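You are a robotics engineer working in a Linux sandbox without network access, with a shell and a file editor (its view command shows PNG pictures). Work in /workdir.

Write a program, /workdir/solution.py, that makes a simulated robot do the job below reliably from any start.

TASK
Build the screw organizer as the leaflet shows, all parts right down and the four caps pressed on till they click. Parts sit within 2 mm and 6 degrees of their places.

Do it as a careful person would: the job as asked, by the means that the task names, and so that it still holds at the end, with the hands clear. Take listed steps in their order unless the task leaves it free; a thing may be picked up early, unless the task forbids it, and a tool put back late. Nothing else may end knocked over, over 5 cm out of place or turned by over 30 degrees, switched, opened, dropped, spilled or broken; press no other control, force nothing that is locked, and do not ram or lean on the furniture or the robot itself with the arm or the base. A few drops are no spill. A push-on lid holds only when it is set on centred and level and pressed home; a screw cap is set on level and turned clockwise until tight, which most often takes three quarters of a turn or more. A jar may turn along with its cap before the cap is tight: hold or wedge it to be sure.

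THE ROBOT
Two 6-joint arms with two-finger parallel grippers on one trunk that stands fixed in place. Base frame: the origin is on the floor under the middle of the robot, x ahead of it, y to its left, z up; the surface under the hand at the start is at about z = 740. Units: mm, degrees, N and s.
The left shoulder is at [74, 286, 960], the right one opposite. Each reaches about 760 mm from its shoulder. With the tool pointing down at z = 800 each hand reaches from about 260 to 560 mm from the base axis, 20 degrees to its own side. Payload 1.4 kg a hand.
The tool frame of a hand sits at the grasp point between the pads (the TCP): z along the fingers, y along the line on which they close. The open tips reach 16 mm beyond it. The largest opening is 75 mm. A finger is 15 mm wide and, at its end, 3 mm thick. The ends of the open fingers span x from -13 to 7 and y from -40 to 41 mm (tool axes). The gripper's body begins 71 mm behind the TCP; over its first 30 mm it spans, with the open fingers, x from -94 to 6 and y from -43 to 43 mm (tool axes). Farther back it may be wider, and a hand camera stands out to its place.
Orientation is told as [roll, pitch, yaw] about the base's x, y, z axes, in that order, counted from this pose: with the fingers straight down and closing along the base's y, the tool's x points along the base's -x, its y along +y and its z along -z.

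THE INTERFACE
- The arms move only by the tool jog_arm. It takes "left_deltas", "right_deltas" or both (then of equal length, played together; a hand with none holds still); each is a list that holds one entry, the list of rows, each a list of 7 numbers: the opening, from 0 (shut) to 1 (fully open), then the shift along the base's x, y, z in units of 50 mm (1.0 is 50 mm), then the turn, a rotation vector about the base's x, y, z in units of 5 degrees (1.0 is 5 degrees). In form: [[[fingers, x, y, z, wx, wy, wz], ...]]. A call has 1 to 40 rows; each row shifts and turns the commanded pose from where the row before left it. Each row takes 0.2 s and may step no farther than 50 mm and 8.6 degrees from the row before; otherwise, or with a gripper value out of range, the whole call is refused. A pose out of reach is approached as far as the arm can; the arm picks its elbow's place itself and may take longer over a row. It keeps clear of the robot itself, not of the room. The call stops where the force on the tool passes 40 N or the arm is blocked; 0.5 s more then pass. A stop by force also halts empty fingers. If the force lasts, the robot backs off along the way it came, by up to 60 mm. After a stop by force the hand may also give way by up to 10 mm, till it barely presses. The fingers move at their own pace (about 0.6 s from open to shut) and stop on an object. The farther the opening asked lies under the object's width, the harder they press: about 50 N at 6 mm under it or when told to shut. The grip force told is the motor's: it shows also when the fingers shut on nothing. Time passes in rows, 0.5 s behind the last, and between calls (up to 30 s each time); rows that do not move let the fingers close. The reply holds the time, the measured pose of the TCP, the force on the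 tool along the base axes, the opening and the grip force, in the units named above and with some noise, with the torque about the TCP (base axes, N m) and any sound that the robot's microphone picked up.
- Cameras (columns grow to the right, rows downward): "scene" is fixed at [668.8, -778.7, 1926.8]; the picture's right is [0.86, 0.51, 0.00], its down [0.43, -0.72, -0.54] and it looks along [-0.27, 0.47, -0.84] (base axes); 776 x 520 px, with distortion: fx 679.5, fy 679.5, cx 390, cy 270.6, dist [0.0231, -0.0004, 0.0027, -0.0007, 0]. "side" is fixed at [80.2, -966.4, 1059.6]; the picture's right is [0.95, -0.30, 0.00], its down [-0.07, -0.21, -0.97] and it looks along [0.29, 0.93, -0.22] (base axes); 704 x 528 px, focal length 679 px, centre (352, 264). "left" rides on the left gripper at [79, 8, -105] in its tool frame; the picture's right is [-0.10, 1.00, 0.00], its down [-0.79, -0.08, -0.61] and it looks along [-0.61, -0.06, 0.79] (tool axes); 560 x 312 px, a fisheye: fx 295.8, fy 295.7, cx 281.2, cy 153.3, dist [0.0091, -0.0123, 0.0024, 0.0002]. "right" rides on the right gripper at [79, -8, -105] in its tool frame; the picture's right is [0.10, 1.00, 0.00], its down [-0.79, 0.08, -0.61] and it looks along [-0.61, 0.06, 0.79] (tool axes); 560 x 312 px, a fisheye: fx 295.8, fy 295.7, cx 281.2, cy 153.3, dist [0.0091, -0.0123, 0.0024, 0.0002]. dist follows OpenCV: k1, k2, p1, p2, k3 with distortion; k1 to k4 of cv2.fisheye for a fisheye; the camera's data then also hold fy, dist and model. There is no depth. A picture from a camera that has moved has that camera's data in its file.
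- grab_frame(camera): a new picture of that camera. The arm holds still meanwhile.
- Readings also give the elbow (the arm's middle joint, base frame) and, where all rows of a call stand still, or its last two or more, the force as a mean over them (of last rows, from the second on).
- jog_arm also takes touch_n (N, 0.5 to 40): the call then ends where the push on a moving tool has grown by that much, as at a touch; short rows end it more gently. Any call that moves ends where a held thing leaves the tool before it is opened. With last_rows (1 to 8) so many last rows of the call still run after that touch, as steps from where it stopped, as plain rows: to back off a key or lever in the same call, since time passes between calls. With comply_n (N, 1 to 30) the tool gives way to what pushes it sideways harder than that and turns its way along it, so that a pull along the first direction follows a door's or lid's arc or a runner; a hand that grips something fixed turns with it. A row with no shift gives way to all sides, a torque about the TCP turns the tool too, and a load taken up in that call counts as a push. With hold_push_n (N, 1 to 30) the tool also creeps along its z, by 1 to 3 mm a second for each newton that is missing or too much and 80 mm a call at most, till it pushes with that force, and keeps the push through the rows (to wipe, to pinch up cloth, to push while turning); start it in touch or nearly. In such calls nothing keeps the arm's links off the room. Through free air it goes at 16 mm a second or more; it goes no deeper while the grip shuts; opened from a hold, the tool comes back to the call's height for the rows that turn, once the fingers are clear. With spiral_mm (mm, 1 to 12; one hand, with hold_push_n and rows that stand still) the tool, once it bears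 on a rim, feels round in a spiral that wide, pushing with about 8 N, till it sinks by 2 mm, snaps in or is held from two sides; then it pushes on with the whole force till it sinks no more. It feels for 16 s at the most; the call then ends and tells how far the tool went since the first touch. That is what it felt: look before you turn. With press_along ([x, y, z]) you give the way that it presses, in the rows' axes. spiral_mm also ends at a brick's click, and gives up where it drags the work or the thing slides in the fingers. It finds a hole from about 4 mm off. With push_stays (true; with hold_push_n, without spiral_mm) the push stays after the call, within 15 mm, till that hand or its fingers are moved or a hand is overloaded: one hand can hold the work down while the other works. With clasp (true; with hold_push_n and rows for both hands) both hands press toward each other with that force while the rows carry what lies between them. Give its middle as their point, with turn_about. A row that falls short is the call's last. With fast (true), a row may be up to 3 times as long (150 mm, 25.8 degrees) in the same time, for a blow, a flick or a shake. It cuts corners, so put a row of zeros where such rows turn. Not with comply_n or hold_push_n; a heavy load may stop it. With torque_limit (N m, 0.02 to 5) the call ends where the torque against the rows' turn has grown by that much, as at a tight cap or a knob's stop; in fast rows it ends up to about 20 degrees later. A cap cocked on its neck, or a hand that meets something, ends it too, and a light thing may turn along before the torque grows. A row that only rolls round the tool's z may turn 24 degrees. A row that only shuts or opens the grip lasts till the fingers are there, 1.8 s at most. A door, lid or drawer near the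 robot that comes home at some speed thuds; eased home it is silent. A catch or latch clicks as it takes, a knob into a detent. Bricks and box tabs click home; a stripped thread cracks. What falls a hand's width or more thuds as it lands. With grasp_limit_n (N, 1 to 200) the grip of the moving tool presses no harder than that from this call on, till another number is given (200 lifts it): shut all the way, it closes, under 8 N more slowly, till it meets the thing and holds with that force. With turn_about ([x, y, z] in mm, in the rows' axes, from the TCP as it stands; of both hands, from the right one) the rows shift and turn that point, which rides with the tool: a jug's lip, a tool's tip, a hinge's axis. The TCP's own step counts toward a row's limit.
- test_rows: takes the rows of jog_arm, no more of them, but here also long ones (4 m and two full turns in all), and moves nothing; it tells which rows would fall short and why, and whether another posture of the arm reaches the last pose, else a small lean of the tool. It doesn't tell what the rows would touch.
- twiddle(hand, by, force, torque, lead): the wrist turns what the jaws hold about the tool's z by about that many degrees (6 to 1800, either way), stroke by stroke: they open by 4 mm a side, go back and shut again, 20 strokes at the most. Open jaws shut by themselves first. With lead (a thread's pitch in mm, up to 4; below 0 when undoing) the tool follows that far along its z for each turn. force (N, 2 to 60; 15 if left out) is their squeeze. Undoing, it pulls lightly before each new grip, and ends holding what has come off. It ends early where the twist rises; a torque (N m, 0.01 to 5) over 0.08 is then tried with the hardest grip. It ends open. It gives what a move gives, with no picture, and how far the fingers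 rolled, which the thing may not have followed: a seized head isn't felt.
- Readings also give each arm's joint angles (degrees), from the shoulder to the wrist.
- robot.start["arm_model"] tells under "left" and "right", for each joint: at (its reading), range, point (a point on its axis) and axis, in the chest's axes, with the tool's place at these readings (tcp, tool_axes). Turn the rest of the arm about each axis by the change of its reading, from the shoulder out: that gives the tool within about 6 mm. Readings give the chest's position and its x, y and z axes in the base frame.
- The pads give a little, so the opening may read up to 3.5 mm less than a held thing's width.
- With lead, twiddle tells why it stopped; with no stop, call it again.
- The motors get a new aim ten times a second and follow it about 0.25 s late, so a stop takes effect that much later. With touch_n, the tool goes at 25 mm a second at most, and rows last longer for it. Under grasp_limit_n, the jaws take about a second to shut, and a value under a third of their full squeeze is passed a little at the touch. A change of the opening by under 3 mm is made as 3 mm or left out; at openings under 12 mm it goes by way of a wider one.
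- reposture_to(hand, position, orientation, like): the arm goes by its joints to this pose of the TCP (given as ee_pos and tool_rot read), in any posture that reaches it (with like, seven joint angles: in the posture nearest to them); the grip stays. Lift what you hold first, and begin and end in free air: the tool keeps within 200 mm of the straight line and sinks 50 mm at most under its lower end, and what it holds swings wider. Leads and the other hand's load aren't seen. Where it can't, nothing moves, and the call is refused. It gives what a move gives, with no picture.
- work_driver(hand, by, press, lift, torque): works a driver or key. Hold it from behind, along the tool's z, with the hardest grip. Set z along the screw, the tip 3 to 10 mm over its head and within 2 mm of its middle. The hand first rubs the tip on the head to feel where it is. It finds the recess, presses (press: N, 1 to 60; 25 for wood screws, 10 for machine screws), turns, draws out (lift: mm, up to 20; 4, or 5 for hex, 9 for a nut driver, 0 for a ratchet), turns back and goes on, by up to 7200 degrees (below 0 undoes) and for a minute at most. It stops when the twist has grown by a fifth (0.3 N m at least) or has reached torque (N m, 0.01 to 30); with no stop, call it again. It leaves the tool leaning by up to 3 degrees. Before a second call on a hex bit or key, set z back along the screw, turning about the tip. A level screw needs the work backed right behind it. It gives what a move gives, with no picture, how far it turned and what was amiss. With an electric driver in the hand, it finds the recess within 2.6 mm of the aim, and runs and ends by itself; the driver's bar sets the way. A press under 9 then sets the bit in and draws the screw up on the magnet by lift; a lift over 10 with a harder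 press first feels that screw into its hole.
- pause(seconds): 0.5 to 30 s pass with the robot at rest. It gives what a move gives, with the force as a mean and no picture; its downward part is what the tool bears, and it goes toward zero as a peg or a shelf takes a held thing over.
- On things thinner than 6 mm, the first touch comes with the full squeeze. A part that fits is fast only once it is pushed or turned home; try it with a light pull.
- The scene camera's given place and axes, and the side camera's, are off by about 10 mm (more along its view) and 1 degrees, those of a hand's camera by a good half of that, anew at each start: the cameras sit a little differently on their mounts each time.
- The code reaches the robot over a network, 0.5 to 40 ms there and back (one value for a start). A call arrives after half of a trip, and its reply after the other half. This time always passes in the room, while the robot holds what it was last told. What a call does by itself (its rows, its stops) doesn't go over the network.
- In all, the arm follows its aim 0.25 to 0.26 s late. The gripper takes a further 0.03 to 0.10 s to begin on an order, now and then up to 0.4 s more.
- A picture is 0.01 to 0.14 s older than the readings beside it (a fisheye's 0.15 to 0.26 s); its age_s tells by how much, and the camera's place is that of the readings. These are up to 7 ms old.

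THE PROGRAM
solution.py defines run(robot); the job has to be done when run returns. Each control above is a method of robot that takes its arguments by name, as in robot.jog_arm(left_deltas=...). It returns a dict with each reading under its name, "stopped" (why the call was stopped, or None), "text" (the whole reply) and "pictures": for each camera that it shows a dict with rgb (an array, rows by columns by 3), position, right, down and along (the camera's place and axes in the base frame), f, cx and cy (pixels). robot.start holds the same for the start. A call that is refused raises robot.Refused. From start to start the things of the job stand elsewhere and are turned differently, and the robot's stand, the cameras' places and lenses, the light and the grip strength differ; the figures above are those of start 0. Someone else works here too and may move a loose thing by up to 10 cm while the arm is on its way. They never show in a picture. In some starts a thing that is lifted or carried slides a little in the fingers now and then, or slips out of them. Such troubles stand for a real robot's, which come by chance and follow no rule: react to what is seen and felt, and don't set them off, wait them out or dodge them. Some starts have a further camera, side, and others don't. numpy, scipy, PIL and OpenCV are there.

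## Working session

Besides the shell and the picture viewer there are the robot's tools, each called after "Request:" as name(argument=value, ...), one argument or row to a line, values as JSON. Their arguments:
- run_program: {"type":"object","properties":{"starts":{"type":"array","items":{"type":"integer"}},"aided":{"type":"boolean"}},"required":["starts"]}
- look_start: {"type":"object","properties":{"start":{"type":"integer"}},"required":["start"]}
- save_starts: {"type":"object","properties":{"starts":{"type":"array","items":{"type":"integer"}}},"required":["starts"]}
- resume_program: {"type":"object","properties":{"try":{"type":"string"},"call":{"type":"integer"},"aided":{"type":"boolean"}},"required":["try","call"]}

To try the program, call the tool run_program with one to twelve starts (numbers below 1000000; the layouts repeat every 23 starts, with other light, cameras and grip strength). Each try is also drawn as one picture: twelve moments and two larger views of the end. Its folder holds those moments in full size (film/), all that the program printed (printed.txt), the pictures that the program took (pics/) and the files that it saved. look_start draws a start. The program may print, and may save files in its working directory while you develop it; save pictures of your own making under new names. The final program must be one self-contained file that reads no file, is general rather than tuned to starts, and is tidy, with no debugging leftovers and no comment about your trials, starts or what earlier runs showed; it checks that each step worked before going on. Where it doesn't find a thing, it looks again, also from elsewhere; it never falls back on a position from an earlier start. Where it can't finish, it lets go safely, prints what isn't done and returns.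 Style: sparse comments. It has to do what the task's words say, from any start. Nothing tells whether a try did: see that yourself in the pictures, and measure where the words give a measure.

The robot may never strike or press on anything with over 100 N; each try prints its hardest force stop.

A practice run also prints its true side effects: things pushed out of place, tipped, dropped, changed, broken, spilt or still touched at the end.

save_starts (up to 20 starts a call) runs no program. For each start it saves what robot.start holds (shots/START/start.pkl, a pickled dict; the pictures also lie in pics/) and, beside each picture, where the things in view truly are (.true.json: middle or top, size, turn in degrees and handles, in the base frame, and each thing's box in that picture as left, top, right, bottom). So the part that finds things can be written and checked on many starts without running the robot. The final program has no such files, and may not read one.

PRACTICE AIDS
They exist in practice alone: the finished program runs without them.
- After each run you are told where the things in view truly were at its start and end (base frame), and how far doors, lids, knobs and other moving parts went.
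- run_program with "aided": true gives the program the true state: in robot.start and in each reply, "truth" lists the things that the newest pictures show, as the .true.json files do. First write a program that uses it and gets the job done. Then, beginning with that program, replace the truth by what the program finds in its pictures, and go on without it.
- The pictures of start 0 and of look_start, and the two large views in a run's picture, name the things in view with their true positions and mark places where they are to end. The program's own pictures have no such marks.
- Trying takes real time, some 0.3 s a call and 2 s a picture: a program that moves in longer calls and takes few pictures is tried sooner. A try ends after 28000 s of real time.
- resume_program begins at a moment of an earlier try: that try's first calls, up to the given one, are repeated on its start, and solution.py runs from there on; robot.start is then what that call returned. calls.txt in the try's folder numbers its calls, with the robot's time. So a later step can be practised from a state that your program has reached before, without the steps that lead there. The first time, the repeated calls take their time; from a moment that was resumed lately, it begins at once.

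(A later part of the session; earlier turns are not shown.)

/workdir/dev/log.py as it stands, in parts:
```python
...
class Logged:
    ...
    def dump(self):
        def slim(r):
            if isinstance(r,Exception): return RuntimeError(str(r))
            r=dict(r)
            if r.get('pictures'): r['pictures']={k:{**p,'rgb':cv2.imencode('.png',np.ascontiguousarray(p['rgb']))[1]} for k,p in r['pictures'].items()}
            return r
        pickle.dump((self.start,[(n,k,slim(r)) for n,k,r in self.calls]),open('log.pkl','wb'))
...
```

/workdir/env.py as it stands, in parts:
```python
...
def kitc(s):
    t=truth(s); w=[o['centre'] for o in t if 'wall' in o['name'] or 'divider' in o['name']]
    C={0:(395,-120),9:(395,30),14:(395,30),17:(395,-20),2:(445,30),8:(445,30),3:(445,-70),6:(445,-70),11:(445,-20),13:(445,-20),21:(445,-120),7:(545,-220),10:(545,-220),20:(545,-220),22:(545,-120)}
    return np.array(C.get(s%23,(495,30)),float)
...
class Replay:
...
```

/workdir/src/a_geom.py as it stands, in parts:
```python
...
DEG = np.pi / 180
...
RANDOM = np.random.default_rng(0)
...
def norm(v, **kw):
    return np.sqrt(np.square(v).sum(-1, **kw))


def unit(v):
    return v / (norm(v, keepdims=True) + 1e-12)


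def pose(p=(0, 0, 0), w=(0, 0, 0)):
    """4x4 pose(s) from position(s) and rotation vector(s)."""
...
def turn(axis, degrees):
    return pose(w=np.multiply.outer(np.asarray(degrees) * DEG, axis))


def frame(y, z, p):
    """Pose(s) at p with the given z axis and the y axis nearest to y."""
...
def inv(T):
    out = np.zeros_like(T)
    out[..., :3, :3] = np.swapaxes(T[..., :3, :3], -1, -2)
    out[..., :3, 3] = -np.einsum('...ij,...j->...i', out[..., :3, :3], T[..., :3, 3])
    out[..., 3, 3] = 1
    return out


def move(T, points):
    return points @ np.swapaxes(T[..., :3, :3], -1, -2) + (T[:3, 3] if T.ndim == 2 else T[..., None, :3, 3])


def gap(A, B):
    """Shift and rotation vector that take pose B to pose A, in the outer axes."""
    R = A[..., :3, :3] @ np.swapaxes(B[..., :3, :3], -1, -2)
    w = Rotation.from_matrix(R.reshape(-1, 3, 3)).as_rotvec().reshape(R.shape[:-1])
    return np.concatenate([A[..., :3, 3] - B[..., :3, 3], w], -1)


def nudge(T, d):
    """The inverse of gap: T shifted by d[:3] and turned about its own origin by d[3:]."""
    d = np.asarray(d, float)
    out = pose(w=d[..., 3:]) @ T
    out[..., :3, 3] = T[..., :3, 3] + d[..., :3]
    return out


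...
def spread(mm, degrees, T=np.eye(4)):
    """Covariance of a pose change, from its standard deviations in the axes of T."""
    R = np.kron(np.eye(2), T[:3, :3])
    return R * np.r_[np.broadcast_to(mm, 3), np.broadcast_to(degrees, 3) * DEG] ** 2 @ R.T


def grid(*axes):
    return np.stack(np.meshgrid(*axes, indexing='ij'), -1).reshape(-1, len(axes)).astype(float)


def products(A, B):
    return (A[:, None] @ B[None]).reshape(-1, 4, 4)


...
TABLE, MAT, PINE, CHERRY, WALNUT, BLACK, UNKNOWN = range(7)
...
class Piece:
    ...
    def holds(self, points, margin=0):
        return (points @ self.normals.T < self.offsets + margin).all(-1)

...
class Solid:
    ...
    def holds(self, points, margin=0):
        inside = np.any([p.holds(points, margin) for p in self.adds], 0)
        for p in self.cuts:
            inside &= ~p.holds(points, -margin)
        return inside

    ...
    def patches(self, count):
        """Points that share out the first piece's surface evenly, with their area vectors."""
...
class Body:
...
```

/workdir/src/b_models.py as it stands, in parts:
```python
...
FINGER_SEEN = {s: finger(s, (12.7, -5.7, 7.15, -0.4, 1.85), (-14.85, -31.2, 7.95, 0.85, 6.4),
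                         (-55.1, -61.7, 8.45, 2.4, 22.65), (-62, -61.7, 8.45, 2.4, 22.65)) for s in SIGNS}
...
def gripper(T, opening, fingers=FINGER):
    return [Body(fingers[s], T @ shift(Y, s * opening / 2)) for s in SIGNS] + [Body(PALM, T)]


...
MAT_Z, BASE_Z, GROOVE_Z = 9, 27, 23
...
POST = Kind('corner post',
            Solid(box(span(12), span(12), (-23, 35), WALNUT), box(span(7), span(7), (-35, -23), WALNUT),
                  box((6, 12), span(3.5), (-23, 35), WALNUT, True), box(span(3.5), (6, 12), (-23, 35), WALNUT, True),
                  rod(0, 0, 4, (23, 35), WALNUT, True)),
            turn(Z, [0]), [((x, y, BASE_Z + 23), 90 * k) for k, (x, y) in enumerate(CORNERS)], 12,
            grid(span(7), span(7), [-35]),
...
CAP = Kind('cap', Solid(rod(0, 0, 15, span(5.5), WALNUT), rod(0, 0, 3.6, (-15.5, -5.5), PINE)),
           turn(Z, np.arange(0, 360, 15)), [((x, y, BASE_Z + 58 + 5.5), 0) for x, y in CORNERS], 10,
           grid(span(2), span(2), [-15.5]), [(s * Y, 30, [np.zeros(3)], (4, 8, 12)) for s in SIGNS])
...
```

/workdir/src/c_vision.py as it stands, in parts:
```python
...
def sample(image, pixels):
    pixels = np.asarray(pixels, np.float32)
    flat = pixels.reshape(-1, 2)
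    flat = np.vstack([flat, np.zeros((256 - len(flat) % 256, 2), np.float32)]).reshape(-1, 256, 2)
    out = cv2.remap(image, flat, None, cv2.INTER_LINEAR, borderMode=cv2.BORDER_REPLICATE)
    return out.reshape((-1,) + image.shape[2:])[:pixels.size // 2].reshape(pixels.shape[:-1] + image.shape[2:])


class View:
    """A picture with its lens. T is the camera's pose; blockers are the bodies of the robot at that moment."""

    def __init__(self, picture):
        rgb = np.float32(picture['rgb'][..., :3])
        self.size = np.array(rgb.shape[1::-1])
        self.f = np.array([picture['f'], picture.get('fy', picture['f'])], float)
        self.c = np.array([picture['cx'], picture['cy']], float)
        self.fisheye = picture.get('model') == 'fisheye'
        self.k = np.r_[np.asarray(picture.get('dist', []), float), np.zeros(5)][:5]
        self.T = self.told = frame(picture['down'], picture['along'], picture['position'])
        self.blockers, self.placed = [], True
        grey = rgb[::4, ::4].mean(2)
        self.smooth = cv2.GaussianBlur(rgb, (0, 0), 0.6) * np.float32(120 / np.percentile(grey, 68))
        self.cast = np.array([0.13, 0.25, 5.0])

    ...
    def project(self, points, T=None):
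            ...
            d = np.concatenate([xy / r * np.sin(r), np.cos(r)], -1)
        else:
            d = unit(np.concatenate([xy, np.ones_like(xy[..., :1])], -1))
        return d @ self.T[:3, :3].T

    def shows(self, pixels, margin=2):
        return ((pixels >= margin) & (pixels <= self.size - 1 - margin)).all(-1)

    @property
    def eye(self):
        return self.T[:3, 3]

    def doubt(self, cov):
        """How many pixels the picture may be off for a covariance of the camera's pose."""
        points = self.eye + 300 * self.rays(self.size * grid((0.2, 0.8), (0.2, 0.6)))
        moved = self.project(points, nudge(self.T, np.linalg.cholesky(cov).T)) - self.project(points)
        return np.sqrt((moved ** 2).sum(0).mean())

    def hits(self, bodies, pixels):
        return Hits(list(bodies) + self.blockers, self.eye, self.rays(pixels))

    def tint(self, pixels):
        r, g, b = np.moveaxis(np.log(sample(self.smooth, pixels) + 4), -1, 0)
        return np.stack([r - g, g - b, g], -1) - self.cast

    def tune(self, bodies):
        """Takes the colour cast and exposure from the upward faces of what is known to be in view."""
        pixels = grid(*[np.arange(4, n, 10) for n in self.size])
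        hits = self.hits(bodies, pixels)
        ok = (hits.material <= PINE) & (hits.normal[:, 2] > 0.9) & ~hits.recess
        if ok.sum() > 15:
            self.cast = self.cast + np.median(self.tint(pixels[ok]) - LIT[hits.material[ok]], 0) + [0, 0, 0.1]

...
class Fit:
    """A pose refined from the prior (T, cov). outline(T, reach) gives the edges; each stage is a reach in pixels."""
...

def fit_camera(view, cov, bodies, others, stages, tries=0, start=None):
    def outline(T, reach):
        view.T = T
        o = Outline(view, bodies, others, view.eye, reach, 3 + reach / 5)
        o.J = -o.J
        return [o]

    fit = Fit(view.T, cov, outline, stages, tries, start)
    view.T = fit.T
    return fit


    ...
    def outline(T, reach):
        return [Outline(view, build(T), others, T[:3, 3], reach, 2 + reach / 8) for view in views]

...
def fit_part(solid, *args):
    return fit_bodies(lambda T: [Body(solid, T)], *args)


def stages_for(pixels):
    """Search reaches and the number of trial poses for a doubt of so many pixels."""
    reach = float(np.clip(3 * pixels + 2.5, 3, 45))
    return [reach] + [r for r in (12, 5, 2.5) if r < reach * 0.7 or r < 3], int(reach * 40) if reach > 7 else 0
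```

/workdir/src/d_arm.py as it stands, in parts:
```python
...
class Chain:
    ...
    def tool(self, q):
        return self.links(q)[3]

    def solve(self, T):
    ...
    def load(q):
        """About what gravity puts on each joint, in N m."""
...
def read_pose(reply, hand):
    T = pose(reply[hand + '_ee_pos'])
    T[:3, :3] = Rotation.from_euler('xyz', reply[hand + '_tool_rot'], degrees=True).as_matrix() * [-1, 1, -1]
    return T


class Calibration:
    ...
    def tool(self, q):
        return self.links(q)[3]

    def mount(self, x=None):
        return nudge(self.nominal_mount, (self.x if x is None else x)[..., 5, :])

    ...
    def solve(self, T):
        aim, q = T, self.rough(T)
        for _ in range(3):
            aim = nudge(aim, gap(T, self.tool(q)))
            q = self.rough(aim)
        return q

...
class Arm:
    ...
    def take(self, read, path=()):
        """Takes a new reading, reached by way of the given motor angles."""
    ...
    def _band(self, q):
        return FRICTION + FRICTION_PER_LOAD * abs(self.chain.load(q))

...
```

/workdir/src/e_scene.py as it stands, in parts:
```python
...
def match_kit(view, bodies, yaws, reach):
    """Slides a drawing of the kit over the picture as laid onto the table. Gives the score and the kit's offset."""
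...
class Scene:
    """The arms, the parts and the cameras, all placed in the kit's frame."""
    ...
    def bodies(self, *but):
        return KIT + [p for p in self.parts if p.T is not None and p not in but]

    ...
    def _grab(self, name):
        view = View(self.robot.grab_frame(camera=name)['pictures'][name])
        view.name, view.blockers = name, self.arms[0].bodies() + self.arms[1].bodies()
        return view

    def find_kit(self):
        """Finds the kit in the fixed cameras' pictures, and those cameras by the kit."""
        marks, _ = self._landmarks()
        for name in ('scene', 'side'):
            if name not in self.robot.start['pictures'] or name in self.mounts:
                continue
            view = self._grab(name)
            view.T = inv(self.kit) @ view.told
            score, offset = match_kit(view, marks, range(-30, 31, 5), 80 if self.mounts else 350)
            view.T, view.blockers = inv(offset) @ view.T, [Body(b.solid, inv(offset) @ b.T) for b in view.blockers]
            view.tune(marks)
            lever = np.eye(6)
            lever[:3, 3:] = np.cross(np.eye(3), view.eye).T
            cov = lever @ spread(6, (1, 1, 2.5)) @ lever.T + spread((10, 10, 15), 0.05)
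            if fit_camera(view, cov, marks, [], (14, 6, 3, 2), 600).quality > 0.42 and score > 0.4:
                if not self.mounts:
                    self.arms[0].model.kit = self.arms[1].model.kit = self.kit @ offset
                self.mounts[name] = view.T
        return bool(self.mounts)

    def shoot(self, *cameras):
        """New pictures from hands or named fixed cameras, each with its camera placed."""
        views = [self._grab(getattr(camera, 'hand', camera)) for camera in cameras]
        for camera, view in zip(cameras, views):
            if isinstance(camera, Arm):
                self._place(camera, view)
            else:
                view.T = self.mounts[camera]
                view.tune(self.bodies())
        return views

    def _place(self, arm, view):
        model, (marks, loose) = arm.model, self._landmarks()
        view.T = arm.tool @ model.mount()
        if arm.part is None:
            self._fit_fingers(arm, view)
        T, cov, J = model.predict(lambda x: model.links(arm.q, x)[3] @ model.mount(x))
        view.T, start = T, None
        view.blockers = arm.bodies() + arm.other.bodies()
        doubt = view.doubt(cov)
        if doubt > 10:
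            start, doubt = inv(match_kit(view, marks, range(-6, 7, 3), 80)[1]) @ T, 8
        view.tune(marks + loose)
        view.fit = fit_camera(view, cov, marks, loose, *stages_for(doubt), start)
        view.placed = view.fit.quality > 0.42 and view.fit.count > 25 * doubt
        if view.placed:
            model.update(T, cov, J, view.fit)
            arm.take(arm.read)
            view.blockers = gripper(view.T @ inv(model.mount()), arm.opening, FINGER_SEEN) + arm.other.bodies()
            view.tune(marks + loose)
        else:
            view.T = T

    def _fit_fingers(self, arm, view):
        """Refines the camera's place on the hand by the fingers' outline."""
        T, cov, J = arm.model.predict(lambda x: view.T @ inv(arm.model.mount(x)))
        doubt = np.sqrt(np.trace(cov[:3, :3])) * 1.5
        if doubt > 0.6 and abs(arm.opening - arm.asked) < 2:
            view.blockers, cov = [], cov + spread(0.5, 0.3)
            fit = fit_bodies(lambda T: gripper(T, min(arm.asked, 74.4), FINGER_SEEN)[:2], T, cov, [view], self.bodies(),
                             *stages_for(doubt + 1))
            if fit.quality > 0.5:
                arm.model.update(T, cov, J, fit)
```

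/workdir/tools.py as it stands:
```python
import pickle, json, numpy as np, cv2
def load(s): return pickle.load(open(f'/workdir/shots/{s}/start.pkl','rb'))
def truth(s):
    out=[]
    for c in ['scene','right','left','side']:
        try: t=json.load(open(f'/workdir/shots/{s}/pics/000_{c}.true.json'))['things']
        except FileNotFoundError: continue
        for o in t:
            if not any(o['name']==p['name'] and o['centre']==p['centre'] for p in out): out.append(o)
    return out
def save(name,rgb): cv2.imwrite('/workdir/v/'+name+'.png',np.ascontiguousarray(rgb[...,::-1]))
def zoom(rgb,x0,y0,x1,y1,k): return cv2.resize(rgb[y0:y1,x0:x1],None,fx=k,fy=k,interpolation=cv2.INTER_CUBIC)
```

View /workdir/v/a.png

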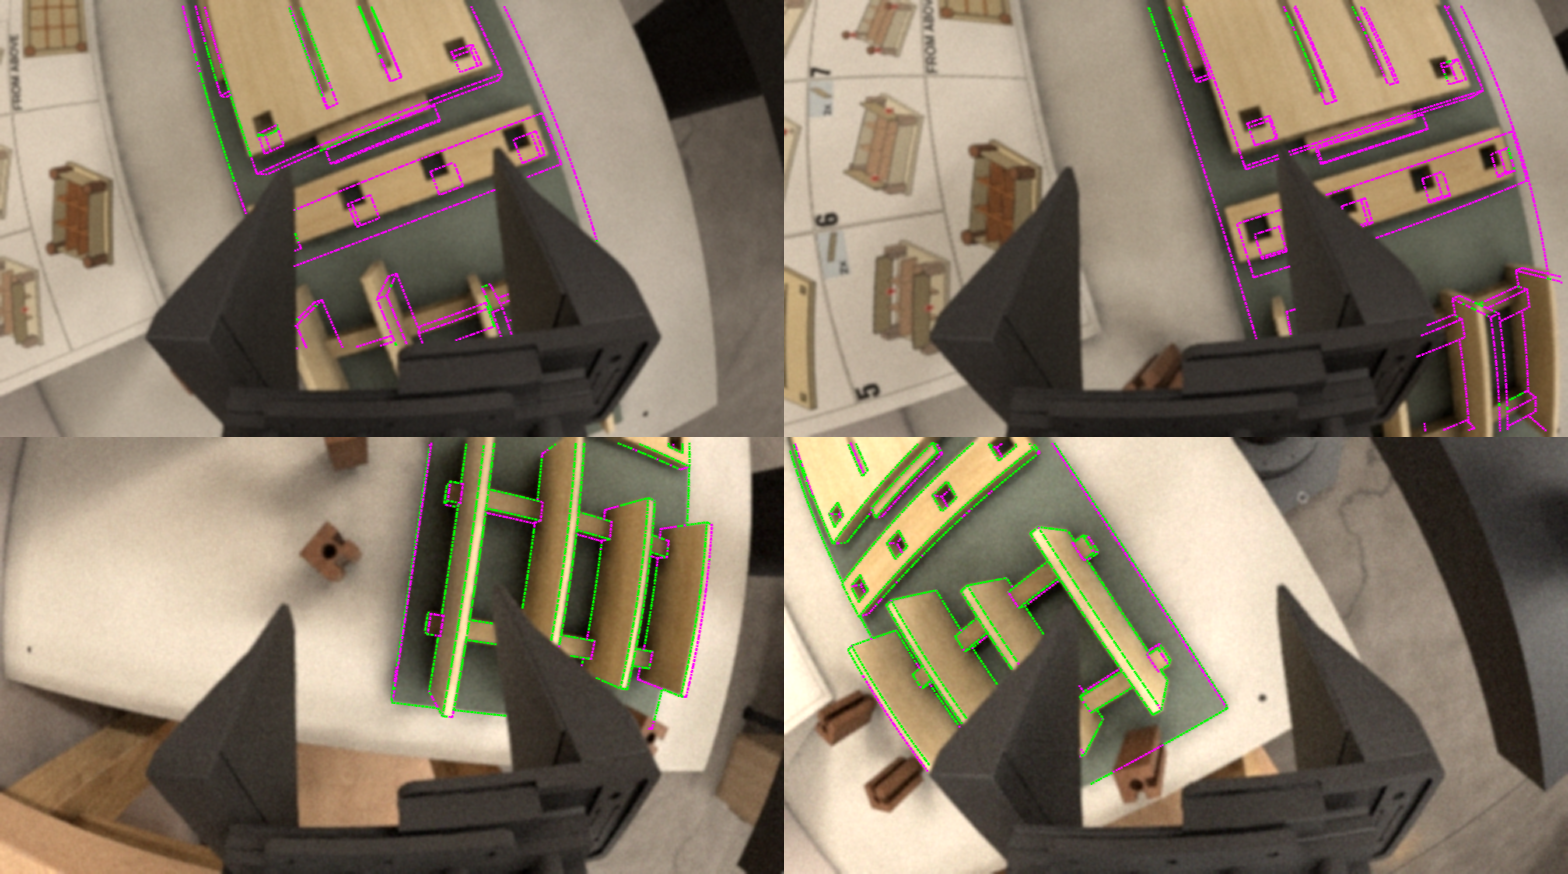

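```bash
cd /workdir && python - <<'EOF'
p='src/e_scene.py'; s=open(p).read()
s=s.replace('''        view.T, start = T, None
        view.blockers = arm.bodies() + arm.other.bodies()
        doubt = view.doubt(cov)
        if doubt > 10:
            start, doubt = inv(match_kit(view, marks, range(-6, 7, 3), 80)[1]) @ T, 8
        view.tune(marks + loose)
        view.fit = fit_camera(view, cov, marks, loose, *stages_for(doubt), start)
        view.placed = view.fit.quality > 0.42 and view.fit.count > 25 * doubt
''','''        view.T, view.blockers = T, arm.bodies() + arm.other.bodies()
        view.tune(marks + loose)
        doubt = view.doubt(cov)
        starts = [(T, doubt)]
        if doubt > 10:
            starts += [(inv(match_kit(view, marks, range(-6, 7, 3), 60)[1]) @ T, 8), (T, doubt / 2)]
        view.fit = max((fit_camera(view, T, cov, marks, loose, *stages_for(pixels), start) for start, pixels in starts),
                       key=lambda fit: fit.score)
        view.T, view.placed = view.fit.T, view.fit.quality > 0.42 and view.fit.count > 25 * min(doubt, 10)
''')
s=s.replace("fit_camera(view, cov, marks, [], (14","fit_camera(view, view.T, cov, marks, [], (14")
open(p,'w').write(s)
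p='src/c_vision.py'; s=open(p).read()
s=s.replace("def fit_camera(view, cov, bodies","def fit_camera(view, prior, cov, bodies").replace("fit = Fit(view.T, cov, outline, stages, tries, start)","fit = Fit(prior, cov, outline, stages, tries, start)")
open(p,'w').write(s)
EOF
cat > t26.py <<'EOF'
from env import *
import env
def survey(folder,verbose=False):
    R=Replay(folder); scene=Scene(R); scene.find_kit(); views=[]
    while R.n<len(R.calls):
        n,k,r=R.calls[R.n]
        if n=='jog_arm':
            R.n+=1; a=scene.arms['right_deltas' in k]; rd=a.chain.solve(read_pose(r,a.hand))
            rows=np.array(list(k.values())[0][0]); T=a.chain.tool(a.aim); path=[]
            for row in rows: T=nudge(T,row[1:]*np.repeat([50,5*DEG],3)); path.append(a.chain.solve(T))
            a.hist=getattr(a,'hist',[])+[(np.array(path),rd,a.read)]
            a.aim=path[-1]; a.take(rd,np.array(path)[1:]+rd-path[-1])
        else:
            c=k['camera']; v,=scene.shoot({'left':scene.arms[0],'right':scene.arms[1]}.get(c,c)); views.append(v)
    return scene,views
if __name__=='__main__':
  L=[]
  for f in sorted(glob.glob('runs/007*')):
    if len(Replay(f).calls)<10: continue
    t=time.time(); scene,views=survey(f)
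    print(f,' '.join('%.2f'%v.fit.quality for v in views[2:]),'%.1fs'%(time.time()-t))
    for a in scene.arms:
        for path,rd,r0 in a.hist:
            way=np.sign(path[-1]-path[max(0,len(path)-6)]); ok=abs(path[-1]-r0)>5*DEG
            L.append(np.where(ok,[np.sign(path[-1]-r0),(path[-1]-rd-np.sign(path[-1]-r0)*a._band(rd))/DEG,a.chain.load(rd)],np.nan))
  L=np.array(L)
  for j in range(6):
    for w in (-1,1):
        i=L[:,0,j]==w; A=np.c_[np.ones(i.sum()),L[i,2,j]]; c=np.linalg.lstsq(A,L[i,1,j],rcond=None)[0]
        print(j+1,w,i.sum(),'mean %.2f sd %.2f'%(L[i,1,j].mean(),L[i,1,j].std()),'lin',c,'sd %.2f'%(L[i,1,j]-A@c).std())
EOF
python t26.py
```

```text
runs/007_start1 0.62 0.72 0.72 0.71 0.65 0.61 0.72 0.58 0.72 0.65 2.4s
runs/007_start10 0.70 0.75 0.68 0.72 0.62 0.69 0.69 0.66 0.65 0.71 2.4s
runs/007_start13 0.61 0.74 0.64 0.75 0.60 0.68 0.62 0.59 0.65 0.58 2.3s
runs/007_start17 0.72 0.68 0.70 0.77 0.63 0.64 0.63 0.61 0.70 0.72 2.3s
runs/007_start2 0.66 0.74 0.72 0.78 0.72 0.65 0.63 0.60 0.66 0.68 2.2s
runs/007_start20 0.59 0.62 0.72 0.70 0.63 0.69 0.63 0.67 0.60 0.66 2.2s
runs/007_start21 0.22 0.79 0.62 0.69 0.61 0.67 0.68 0.62 0.70 0.63 2.7s
runs/007_start22 0.59 0.69 0.69 0.69 0.62 0.65 0.62 0.65 0.70 0.64 2.3s
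runs/007_start3 0.62 0.72 0.67 0.76 0.65 0.67 0.64 0.64 0.74 0.63 2.2s
runs/007_start7 0.69 0.76 0.63 0.73 0.63 0.64 0.73 0.66 0.68 0.72 2.3s
1 -1 62 mean 0.04 sd 0.15 lin [0.04 0.  ] sd 0.15
1 1 63 mean -0.12 sd 0.17 lin [-0.12  0.  ] sd 0.17
2 -1 69 mean -0.14 sd 0.56 lin [-0.02 -0.02] sd 0.56
2 1 53 mean -0.20 sd 0.29 lin [ 0.38 -0.05] sd 0.27
3 -1 68 mean -0.15 sd 0.47 lin [-0.35  0.04] sd 0.47
3 1 49 mean -0.14 sd 0.27 lin [-0.68  0.1 ] sd 0.26
4 -1 56 mean 0.17 sd 0.43 lin [ 0.27 -0.3 ] sd 0.40
4 1 50 mean -0.16 sd 0.32 lin [-0.16  0.05] sd 0.32
5 -1 51 mean -0.17 sd 0.36 lin [-0.09 -0.73] sd 0.29
5 1 45 mean 0.16 sd 0.24 lin [ 0.09 -0.61] sd 0.17
6 -1 62 mean 0.04 sd 0.16 lin [0.04 0.  ] sd 0.16
6 1 59 mean -0.07 sd 0.28 lin [-0.07  0.  ] sd 0.28
```

```bash
cd /workdir && cat > t27.py <<'EOF'
from t26 import *
fc=env.fit_camera
def fit_camera(view,prior,cov,*a):
    f=fc(view,prior,cov,*a)
    if view.name=='left': print(a[2:4],'start',None if len(a)<5 else gap(a[4],prior)*[1,1,1,57,57,57],'->',gap(f.T,prior)*[1,1,1,57,57,57],'%.2f %d %.0f'%(f.quality,f.count,f.score),np.sqrt(np.diag(cov))*[1,1,1,57,57,57])
    return f
env.fit_camera=fit_camera
scene,views=survey('runs/007_start21')
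print(scene.arms[0].model.x)
v=views[2]; a=scene.arms[0]
EOF
python t27.py | head -20
```

```text
([45.0, 12, 5, 2.5], 1800) start [ 0.  0.  0. -0. -0.  0.] -> [ 5.67 12.26  2.49 -2.38  1.78  0.46] 0.22 863 -193 [21.58 21.57  9.54  2.29  2.88  2.47]
([26.5, 12, 5, 2.5], 1060) start [-5. 15.  0. -0. -0.  0.] -> [ 5.67 12.26  2.49 -2.38  1.78  0.46] 0.22 863 -193 [21.58 21.57  9.54  2.29  2.88  2.47]
([39.37104372198286, 12, 5, 2.5], 1574) start [ 0.  0.  0. -0. -0.  0.] -> [ 5.67 12.26  2.49 -2.38  1.78  0.46] 0.22 863 -193 [21.58 21.57  9.54  2.29  2.88  2.47]
([45.0, 12, 5, 2.5], 1800) start [ 0.  0.  0. -0. -0.  0.] -> [0.59 8.78 3.58 0.15 1.1  1.02] 0.71 150 43 [21.6  22.41 11.15  2.23  3.01  2.37]
([26.5, 12, 5, 2.5], 1060) start [-10.  10.   0.  -0.  -0.   0.] -> [-0.  0.  0. -0. -0. -0.] 0.00 0 0 [21.6  22.41 11.15  2.23  3.01  2.37]
([40.2061011687573, 12, 5, 2.5], 1608) start [ 0.  0.  0. -0. -0.  0.] -> [-0.69 12.26  4.87 -0.38  0.79  1.34] 0.69 182 47 [21.6  22.41 11.15  2.23  3.01  2.37]
([45.0, 12, 5, 2.5], 1800) start [0. 0. 0. 0. 0. 0.] -> [-1.24 16.15  4.41 -0.8   0.21  1.88] 0.62 745 139 [21.15 22.88 11.29  2.24  2.81  2.59]
([26.5, 12, 5, 2.5], 1060) start [-5.  5.  0.  0.  0.  0.] -> [-1.24 16.12  4.42 -0.8   0.21  1.88] 0.62 745 140 [21.15 22.88 11.29  2.24  2.81  2.59]
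([39.82799402920118, 12, 5, 2.5], 1593) start [0. 0. 0. 0. 0. 0.] -> [-1.23 16.15  4.4  -0.8   0.21  1.88] 0.62 745 139 [21.15 22.88 11.29  2.24  2.81  2.59]
([12.938051073025079, 5, 2.5], 517) start [0. 0. 0. 0. 0. 0.] -> [-0.02  1.57  1.77 -0.04  0.26  0.19] 0.69 1080 276 [2.09 3.56 2.07 0.32 0.33 0.21]
([8.628031554969912, 5, 2.5], 345) start [ 0.  0.  0.  0. -0. -0.] -> [-1.5   0.9  -1.31  0.41 -0.16 -0.19] 0.61 1017 159 [1.33 1.3  1.37 0.28 0.26 0.14]
[[-3.99 14.56  2.14  0.   -0.02  0.  ]
 [ 0.    0.01  0.   -0.01  0.02 -0.03]
 [ 0.    0.    0.    0.    0.    0.  ]
 [ 0.    0.    0.    0.    0.    0.  ]
 [-0.41  0.05 -0.81  0.56 -0.47 -0.44]
 [-0.39  1.6  -7.13 -0.   -0.    0.01]
 [-0.   -0.    0.   -0.   -0.    0.  ]]
```

```bash
cd /workdir && python - <<'EOF'
p='src/c_vision.py'; s=open(p).read()
s=s.replace("        self.blockers, self.placed = [], True\n","        self.robot, self.placed = [], True\n")
s=s.replace('''    """A picture with its lens. T is the camera's pose; blockers are the bodies of the robot at that moment."""''','''    """A picture with its lens. T is the camera's pose; robot holds the arms' bodies in the camera's frame."""''')
s=s.replace('''    def doubt(self, cov):''','''    @property
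    def blockers(self):
        return [Body(b.solid, self.T @ b.T) for b in self.robot]

    @blockers.setter
    def blockers(self, bodies):
        self.robot = [Body(b.solid, inv(self.T) @ b.T) for b in bodies]

    def doubt(self, cov):''')
open(p,'w').write(s)
p='src/e_scene.py'; s=open(p).read()
s=s.replace('''        view.name, view.blockers = name, self.arms[0].bodies() + self.arms[1].bodies()
        return view
''','''        view.name = name
        return view

    def _put(self, view, T):
        view.T = T
        view.blockers = self.arms[0].bodies() + self.arms[1].bodies()
''')
s=s.replace("            view.T = inv(self.kit) @ view.told\n","            self._put(view, inv(self.kit) @ view.told)\n")
s=s.replace("            view.T, view.blockers = inv(offset) @ view.T, [Body(b.solid, inv(offset) @ b.T) for b in view.blockers]\n","            view.T = inv(offset) @ view.T\n")
s=s.replace("                view.T = self.mounts[camera]\n","                self._put(view, self.mounts[camera])\n")
s=s.replace("        view.T, view.blockers = T, arm.bodies() + arm.other.bodies()\n","        self._put(view, T)\n")
s=s.replace('''            view.blockers = gripper(view.T @ inv(model.mount()), arm.opening, FINGER_SEEN) + arm.other.bodies()
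''','')
s=s.replace("            view.blockers, cov = [], cov + spread(0.5, 0.3)","            cov = cov + spread(0.5, 0.3)")
open(p,'w').write(s)
EOF
cat >> t27.py <<'EOF'
print(v.cast,views[3].cast,views[4].cast)
EOF
python t27.py | cut -c1-150
```

```text
([45.0, 12, 5, 2.5], 1800) start [ 0.  0.  0. -0. -0.  0.] -> [-1.13 13.56  4.06 -0.37  0.84  1.69] 0.73 876 266 [21.58 21.57  9.54  2.29  2.88  2.47]
([26.5, 12, 5, 2.5], 1060) start [-8.78 13.67 -0.   -0.   -0.    2.98] -> [-1.11 13.57  4.07 -0.37  0.84  1.69] 0.73 876 266 [21.58 21.57  9.54  2.29 
([39.37104372198286, 12, 5, 2.5], 1574) start [ 0.  0.  0. -0. -0.  0.] -> [-1.11 13.6   4.06 -0.37  0.84  1.69] 0.73 876 266 [21.58 21.57  9.54  2.29
([9.617449146122336, 5, 2.5], 384) start [ 0.  0.  0.  0. -0. -0.] -> [ 0.22 -0.68 -0.5  -0.24 -0.12 -0.07] 0.67 1026 235 [1.66 2.16 1.67 0.25 0.27 0.
([8.19906914599663, 5, 2.5], 327) start [0. 0. 0. 0. 0. 0.] -> [-0.14 -0.03  1.39 -0.06 -0.12  0.09] 0.63 836 166 [1.8  1.15 1.4  0.25 0.23 0.14]
([6.9663292458801225, 2.5], 0) start [ 0.  0.  0. -0.  0. -0.] -> [ 0.39  0.2   1.51 -0.14  0.23  0.13] 0.69 1083 281 [1.29 0.99 1.09 0.18 0.23 0.12]
([5.364815411145454, 2.5], 0) start [ 0.  0.  0. -0. -0.  0.] -> [-1.2   0.93 -0.33  0.22 -0.14 -0.11] 0.60 1019 157 [0.66 0.74 0.63 0.17 0.15 0.09]
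[[-4.03 14.12  3.21  0.   -0.02  0.  ]
 [ 0.    0.01  0.01 -0.01  0.02 -0.03]
 [ 0.    0.    0.    0.    0.    0.  ]
 [ 0.    0.    0.    0.    0.    0.  ]
 [-0.36  0.24 -0.76  0.75 -0.27 -0.32]
 [-0.5   1.72 -7.17 -0.   -0.    0.01]
 [-0.   -0.    0.    0.   -0.    0.  ]]
[0.15 0.29 4.88] [0.15 0.3  4.86] [0.16 0.31 4.93]
```

```bash
cd /workdir && cat > src/f_find.py <<'EOF'


# ---------------------------------------------------------------- finding loose parts

class Evidence:
    """How much each spot of some pictures speaks for a material where the known bodies show none of it."""

    def __init__(self, views, bodies, material):
        self.views, self.maps = views, []
        for view in views:
            xs, ys = (np.arange(0.5, n, 2) for n in view.size)
            pixels = grid(ys, xs)[:, ::-1]
            hits, odds = view.hits(bodies, pixels), view.odds(pixels)
            wanted, expected = odds[:, material], odds[np.arange(len(odds)), hits.material]
            ratio = np.clip(np.log((wanted + 0.01) / (0.85 * expected + 0.15 * (1 - wanted) + 0.01)), -2, 2)
            ratio = np.minimum(ratio, np.where((hits.material == UNKNOWN) | (hits.material == material), 0, 2))
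            depth = cv2.erode(np.float32(hits.depth).reshape(len(ys), -1), np.ones((2, 2)))
            self.maps.append((np.float32(ratio).reshape(len(ys), -1), depth))

    def _read(self, k, points):
        view, (ratio, depth) = self.views[k], self.maps[k]
        pixels = view.project(points)
        to = view.eye - points
        seen = view.shows(pixels) & (sample(depth, pixels / 2 - 0.25) > norm(to) - 5)
        return sample(ratio, pixels / 2 - 0.25) * seen, seen, to

    def at(self, points):
        """The mean over the pictures that show each point, less where they are few."""
        values, seen, _ = zip(*(self._read(k, points) for k in range(len(self.views))))
        return np.sum(values, 0) / (np.sum(seen, 0) + 1)

    def over(self, solid, poses, count=120):
        """The sum over the solid's outline at each pose, in square centimetres."""
        points, areas = solid.patches(count)
        points, areas = move(poses, points), areas @ np.swapaxes(poses[:, :3, :3], 1, 2)
        total = np.zeros(len(poses))
        for k, view in enumerate(self.views):
            if view.shows(view.project(poses[:1, :3, 3]), -40)[0]:
                value, _, to = self._read(k, points)
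                total += (value * np.maximum((areas * unit(to)).sum(-1), 0)).sum(1) * (1 if view.fisheye else 0.5)
        return total / 100
EOF
cat > t28.py <<'EOF'
from t26 import *
scene,views=survey('runs/007_start'+sys.argv[1])
t=time.time(); ev=Evidence(views,scene.bodies(),WALNUT); print(time.time()-t)
ims=[]
for v,(r,d) in list(zip(views,ev.maps))[::1]:
    im=np.clip(v.smooth*1.2,0,255); R=cv2.resize(r,tuple(v.size))[...,None]
    im=im*(1-np.clip(R,0,2)/2.5)+np.clip(R,0,2)/2.5*np.array([255,0,255]); im=im*(1-.5*(abs(R)<.8))+.5*(abs(R)<.8)*np.array([0,200,255])
    ims.append(cv2.resize(im.astype(np.uint8),(520,290)))
P=grid(np.arange(-230,231,3),np.arange(-460,461,3),(6,17,28,50)); t=time.time(); E=ev.at(P).reshape(154,-1,4).max(2); print(time.time()-t)
top=cv2.resize(np.clip(E*100+50,0,255).astype(np.uint8),(1040,520)); top=np.pad(top,((0,0),(0,520)))
save('a',np.vstack([np.hstack(ims[k:k+3]) for k in (0,3,6,9)]+[np.dstack([top]*3)]))
EOF
python t28.py 17
```

```text
0.4194831848144531
0.24866032600402832
```

View /workdir/v/a.png

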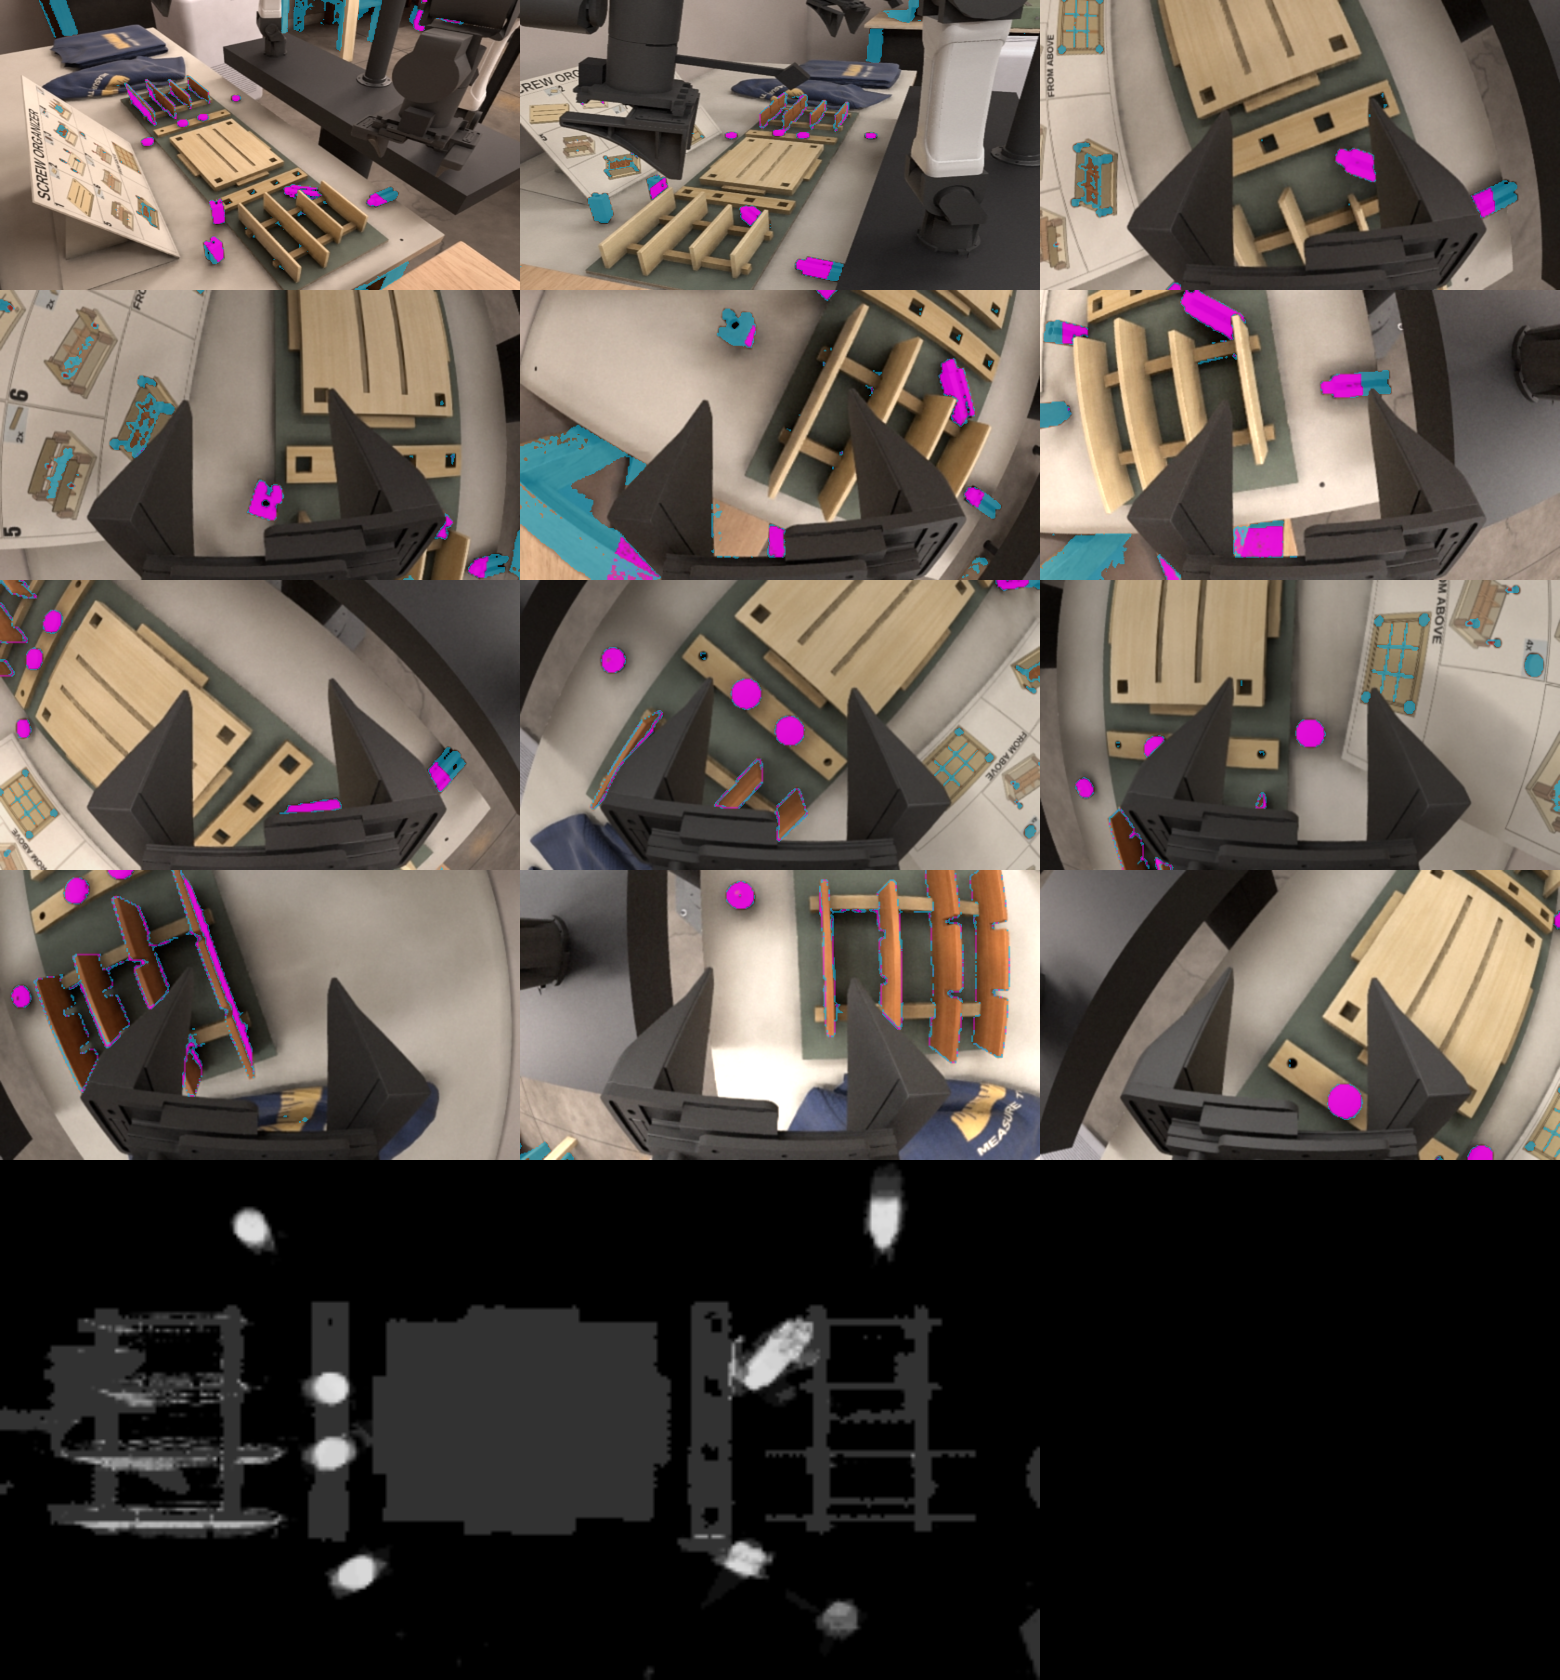

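```bash
cd /workdir && python - <<'EOF'
p='src/f_find.py'; s=open(p).read()
s=s.replace('''            ratio = np.minimum(ratio, np.where((hits.material == UNKNOWN) | (hits.material == material), 0, 2))
            depth = cv2.erode(np.float32(hits.depth).reshape(len(ys), -1), np.ones((2, 2)))
            self.maps.append((np.float32(ratio).reshape(len(ys), -1), depth))
''','''            ratio, depth, most = (np.float32(a).reshape(len(ys), -1) for a in (ratio, hits.depth, trust[hits.material]))
            self.maps.append((np.minimum(ratio, cv2.erode(most, np.ones((3, 3)))), cv2.erode(depth, np.ones((2, 2)))))
''')
s=s.replace('''        self.views, self.maps = views, []
''','''        self.views, self.maps = views, []
        trust = np.array([2, 2, 2, 0.4, 0.4, 0.5, 1.2])
        trust[material] = 0
''')
s+='''

def climb(score, poses, mm, degrees, rounds=9, keep=12, brood=14):
    """Random local search from the best of some poses."""
    values = score(poses)
    for size in np.geomspace(1, 0.15, rounds):
        best = np.argsort(-values)[:keep]
        steps = RANDOM.normal(size=(len(best) * brood, 6)) * np.repeat([mm, degrees * DEG], 3) * size
        young = nudge(np.repeat(poses[best], brood, 0), steps * (RANDOM.random(steps.shape) < 0.6))
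        poses, values = np.concatenate([poses[best], young]), np.r_[values[best], score(young)]
    return poses[values.argmax()], values.max()


def lowest(solid, T):
    return move(T, solid.corners)[..., 2].min(-1)


def guesses(kind, spot, reach, n=900):
    """Poses in which a part may rest near a spot: on one of its sides, or leaning any way."""
    sides = np.concatenate([turn(X, (0, 0, 90, 180, 270)), turn(Y, (90, 270))])
    poses = turn(Z, RANDOM.uniform(0, 360, n)) @ sides[RANDOM.integers(len(sides), size=n)]
    poses[::3] = pose(w=RANDOM.normal(size=(n, 3))[::3] * 0.5) @ poses[::3]
    poses[:, 2, 3] = RANDOM.choice([0, 0, MAT_Z, MAT_Z, 18, BASE_Z], n) - lowest(kind.solid, poses)
    poses[:, :2, 3] = spot[:2] + RANDOM.normal(size=(n, 2)) * reach
    return poses


def look_alikes(kind, T):
    """The poses that give the main piece of a part the same outline."""
    middle = pose(kind.solid.adds[0].corners.mean(0))
    turns = products(turn(Z, (0, 90, 180, 270) if kind is POST else [0]), turn(X, (0, 180)))
    return T @ middle @ turns @ inv(middle)


def seeing(views, kind, T, count=6):
    """The pictures that show most of a part."""
    def gain(view):
        pixels = view.project(move(T, kind.solid.patches(30)[0]))
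        return (view.shows(pixels) & (view.hits([], pixels).body < 0)).sum() * view.f[0] / norm(T[:3, 3] - view.eye)

    gains = np.array([gain(view) for view in views])
    return [views[k] for k in np.argsort(-gains)[:count] if gains[k] > 0.15 * gains.max()] or views[:1]


def levelled(T, degrees):
    """The pose with its most upright axis set upright, if that takes less than so many degrees."""
    k = abs(T[2, :3]).argmax()
    w = np.cross(T[:3, k] * np.sign(T[2, k]), Z)
    return nudge(T, np.r_[0, 0, 0, w]) if norm(w) < degrees * DEG else None


def fit_resting(kind, T, views, others, mm, degrees):
    """Fits a part that lies still, and takes it as level where it nearly is."""
    near = min(norm(T[:3, 3] - view.eye) / view.f[0] for view in views)
    fit = fit_part(kind.solid, T, spread(mm, degrees), views, others, *stages_for(mm / near))
    level = levelled(fit.T, 5 if kind is CAP else 2.5)
    if level is not None:
        flat = fit_part(kind.solid, level, spread(1, (0.2, 0.2, 2)), views, others, (3, 2.5))
        if flat.score > fit.score - 0.03 * fit.count:
            return flat
    return fit


def identify(kind, T, views, others, mm=1.5, degrees=5):
    """The best fit among the look-alikes of a pose, and by how much it beats the next."""
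    views = seeing(views, kind, T)
    fits = [fit_resting(kind, U, views, others, mm, degrees) for U in look_alikes(kind, T) if lowest(kind.solid, U) > -6]
    fits = sorted(fits or [fit_resting(kind, T, views, others, mm, degrees)], key=lambda fit: -fit.score)
    fits[0].lead = fits[0].score - fits[1].score if len(fits) > 1 else np.inf
    return fits[0]


def search(scene, views, missing):
    """Looks all over the table for parts of one material; gives those it finds their poses."""
    spots = grid(np.arange(-230, 290, 4), np.arange(-470, 471, 4), (5, 17, 30, 50))
    evidence = None
    for _ in range(len(missing) + 6):
        missing = [part for part in missing if part.T is None]
        if not missing:
            return
        if evidence is None:
            evidence = Evidence(views, scene.bodies(), missing[0].kind.material)
            heat = cv2.GaussianBlur(evidence.at(spots).reshape(130, -1, 4), (0, 0), 1.3).ravel()
        k = heat.argmax()
        if heat[k] < 0.35:
            return
        found = []
        for kind in {part.kind: 0 for part in missing}:
            T, value = climb(lambda poses: evidence.over(kind.solid, poses) + np.minimum(lowest(kind.solid, poses) + 12, 0),
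                             guesses(kind, spots[k], kind.solid.radius / 3), 4, 12)
            found.append((value, kind, T))
        value, kind, T = max(found, key=lambda option: option[0])
        fit = identify(kind, T, views, scene.bodies())
        heat[norm(spots[:, :2] - spots[k, :2]) < 15] = 0
        if value > 3 and fit.quality > 0.4:
            part = next(part for part in missing if part.kind is kind)
            part.T, part.lead = fit.T, fit.lead
            heat[kind.solid.holds(move(inv(fit.T), spots), 14)] = 0
        note(kind.name, spots[k], 'v', np.array([f[0] for f in found]), 'q %.2f n %d lead %.0f' % (fit.quality, fit.count, fit.lead))
'''
open(p,'w').write(s)
EOF
cat >> env.py <<'EOF'
VERB=[True]
def note(*a):
    if VERB[0]: print(*a)
EOF
cat > t29.py <<'EOF'
from t26 import *
res={}
for f in sys.argv[2:] or [f for f in sorted(glob.glob('runs/00[78]*'))]:
    if len(Replay(f).calls)<10: continue
    s=int(f.split('start')[1]); VERB[0]=sys.argv[1]=='v'
    scene,views=survey(f); t=time.time()
    search(scene,views,[p for p in scene.parts if p.T is None]); t=time.time()-t
    out=[]
    for o in truth(s%23):
        if o['name'] not in('corner post','post cap'): continue
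        c=np.array(o['centre'])-[*kitc(s),740]; kind=POST if o['name']=='corner post' else CAP
        P=[p for p in scene.parts if p.kind is kind and p.T is not None]
        d=[move(p.T,kind.solid.centre)-c for p in P]
        if not d or min(norm(np.array(d)))>12: out.append('MISSING'+str(c)); continue
        k=np.argmin(norm(np.array(d))); T=P[k].T
        dy=(np.arctan2(T[1,0],T[0,0])/DEG-o['yaw']+180)%360-180
        out.append('%.1f/%d%s(%.0f)'%(norm(d[k]),np.arccos(np.clip(T[2,2],-1,1))/DEG-o['tilt'],'/%d'%dy if kind is POST and o['tilt']==0 else '',P[k].lead))
    print(s,'%.0fs'%t,' '.join(out),flush=True)
    pickle.dump(([p.T for p in scene.parts],[(a.model.x,a.model.P,a.model.kit) for a in scene.arms]),open(f'/workdir/v/found{s%23}.pkl','wb'))
EOF
python t29.py v runs/007_start17; python t29.py q
```

```text
corner post [-178.  322.    5.] v [106.62  64.06] q 0.60 n 628 lead inf
corner post [-46. 214.  30.] v [84.73 56.86] q 0.67 n 732 lead 18
cap [-170. -238.    5.] v [ 4.05 52.63] q 0.76 n 420 lead inf
cap [ -30. -166.   30.] v [44.81 58.34] q 0.73 n 321 lead 45
cap [ 134. -142.   17.] v [-1.04 38.85] q 0.74 n 252 lead 33
cap [  30. -166.   30.] v [26.79 38.07] q 0.76 n 249 lead 28
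corner post [126. 194.  30.] v [54.92] q 0.66 n 383 lead 39
corner post [174. 282.  30.] v [36.18] q 0.44 n 323 lead 98
17 7s 0.3/0(18) 3.3/0(inf) 0.5/0/89(98) 0.1/0/0(39) 2.8/0(inf) 2.5/0(45) 2.8/0(28) 3.4/0(33)
1 7s 0.7/0/0(64) 0.8/0/0(44) 0.7/0/0(57) 0.6/0/0(54) 3.0/0(inf) 5.3/-33(32) 2.4/0(29) 3.2/0(24)
10 9s 0.9/0/0(60) 0.6/0/0(53) 0.3/0/0(31) MISSING[171. 238.  35.] 3.1/19(36) 2.4/0(46) 2.9/0(49) 3.2/0(24)
13 8s MISSING[-42. 406.  44.] 0.3/0/0(65) 10.7/179/90(21) 1.3/0/0(30) 3.5/139(inf) 2.0/0(30) 2.4/0(44) 2.0/0(inf)
17 8s 0.4/0(4) 1.1/0(40) 0.5/0/0(63) 0.1/0/0(39) 2.8/0(inf) 2.5/0(33) 2.7/0(22) 3.4/0(25)
2 7s 0.4/0/0(72) 0.7/0(70) 0.7/0/0(33) 0.6/0/0(47) 2.8/0(30) 3.0/0(21) 2.6/0(29) 3.6/10(22)
20 8s 0.6/0/0(50) 0.4/0/0(47) 0.4/0/0(54) 0.6/0/0(39) 2.4/0(20) 3.5/-1(36) 2.7/0(48) 3.7/3(48)
21 9s 1.2/0/0(11) 0.6/0/0(86) 0.4/0/-1(29) 0.5/0/1(16) 3.1/137(inf) 2.5/0(17) 2.7/0(37) 6.9/166(inf)
22 10s 0.3/0/0(90) 0.5/0/0(79) 0.3/0/0(8) 6.2/5(inf) MISSING[-125. -151.   11.] 2.6/0(33) 2.7/0(39) 2.6/0(47)
3 8s 0.5/0/0(78) 0.5/0(19) 0.4/0/0(42) MISSING[178. 295.  35.] 4.3/34(34) 2.7/0(35) 2.7/0(25) 2.8/0(36)
7 9s 0.8/0/0(84) 0.9/0/0(63) 0.6/0/0(8) 0.7/0/0(32) 2.0/0(34) 2.5/0(34) 2.6/0(28) 3.5/-2(53)
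```

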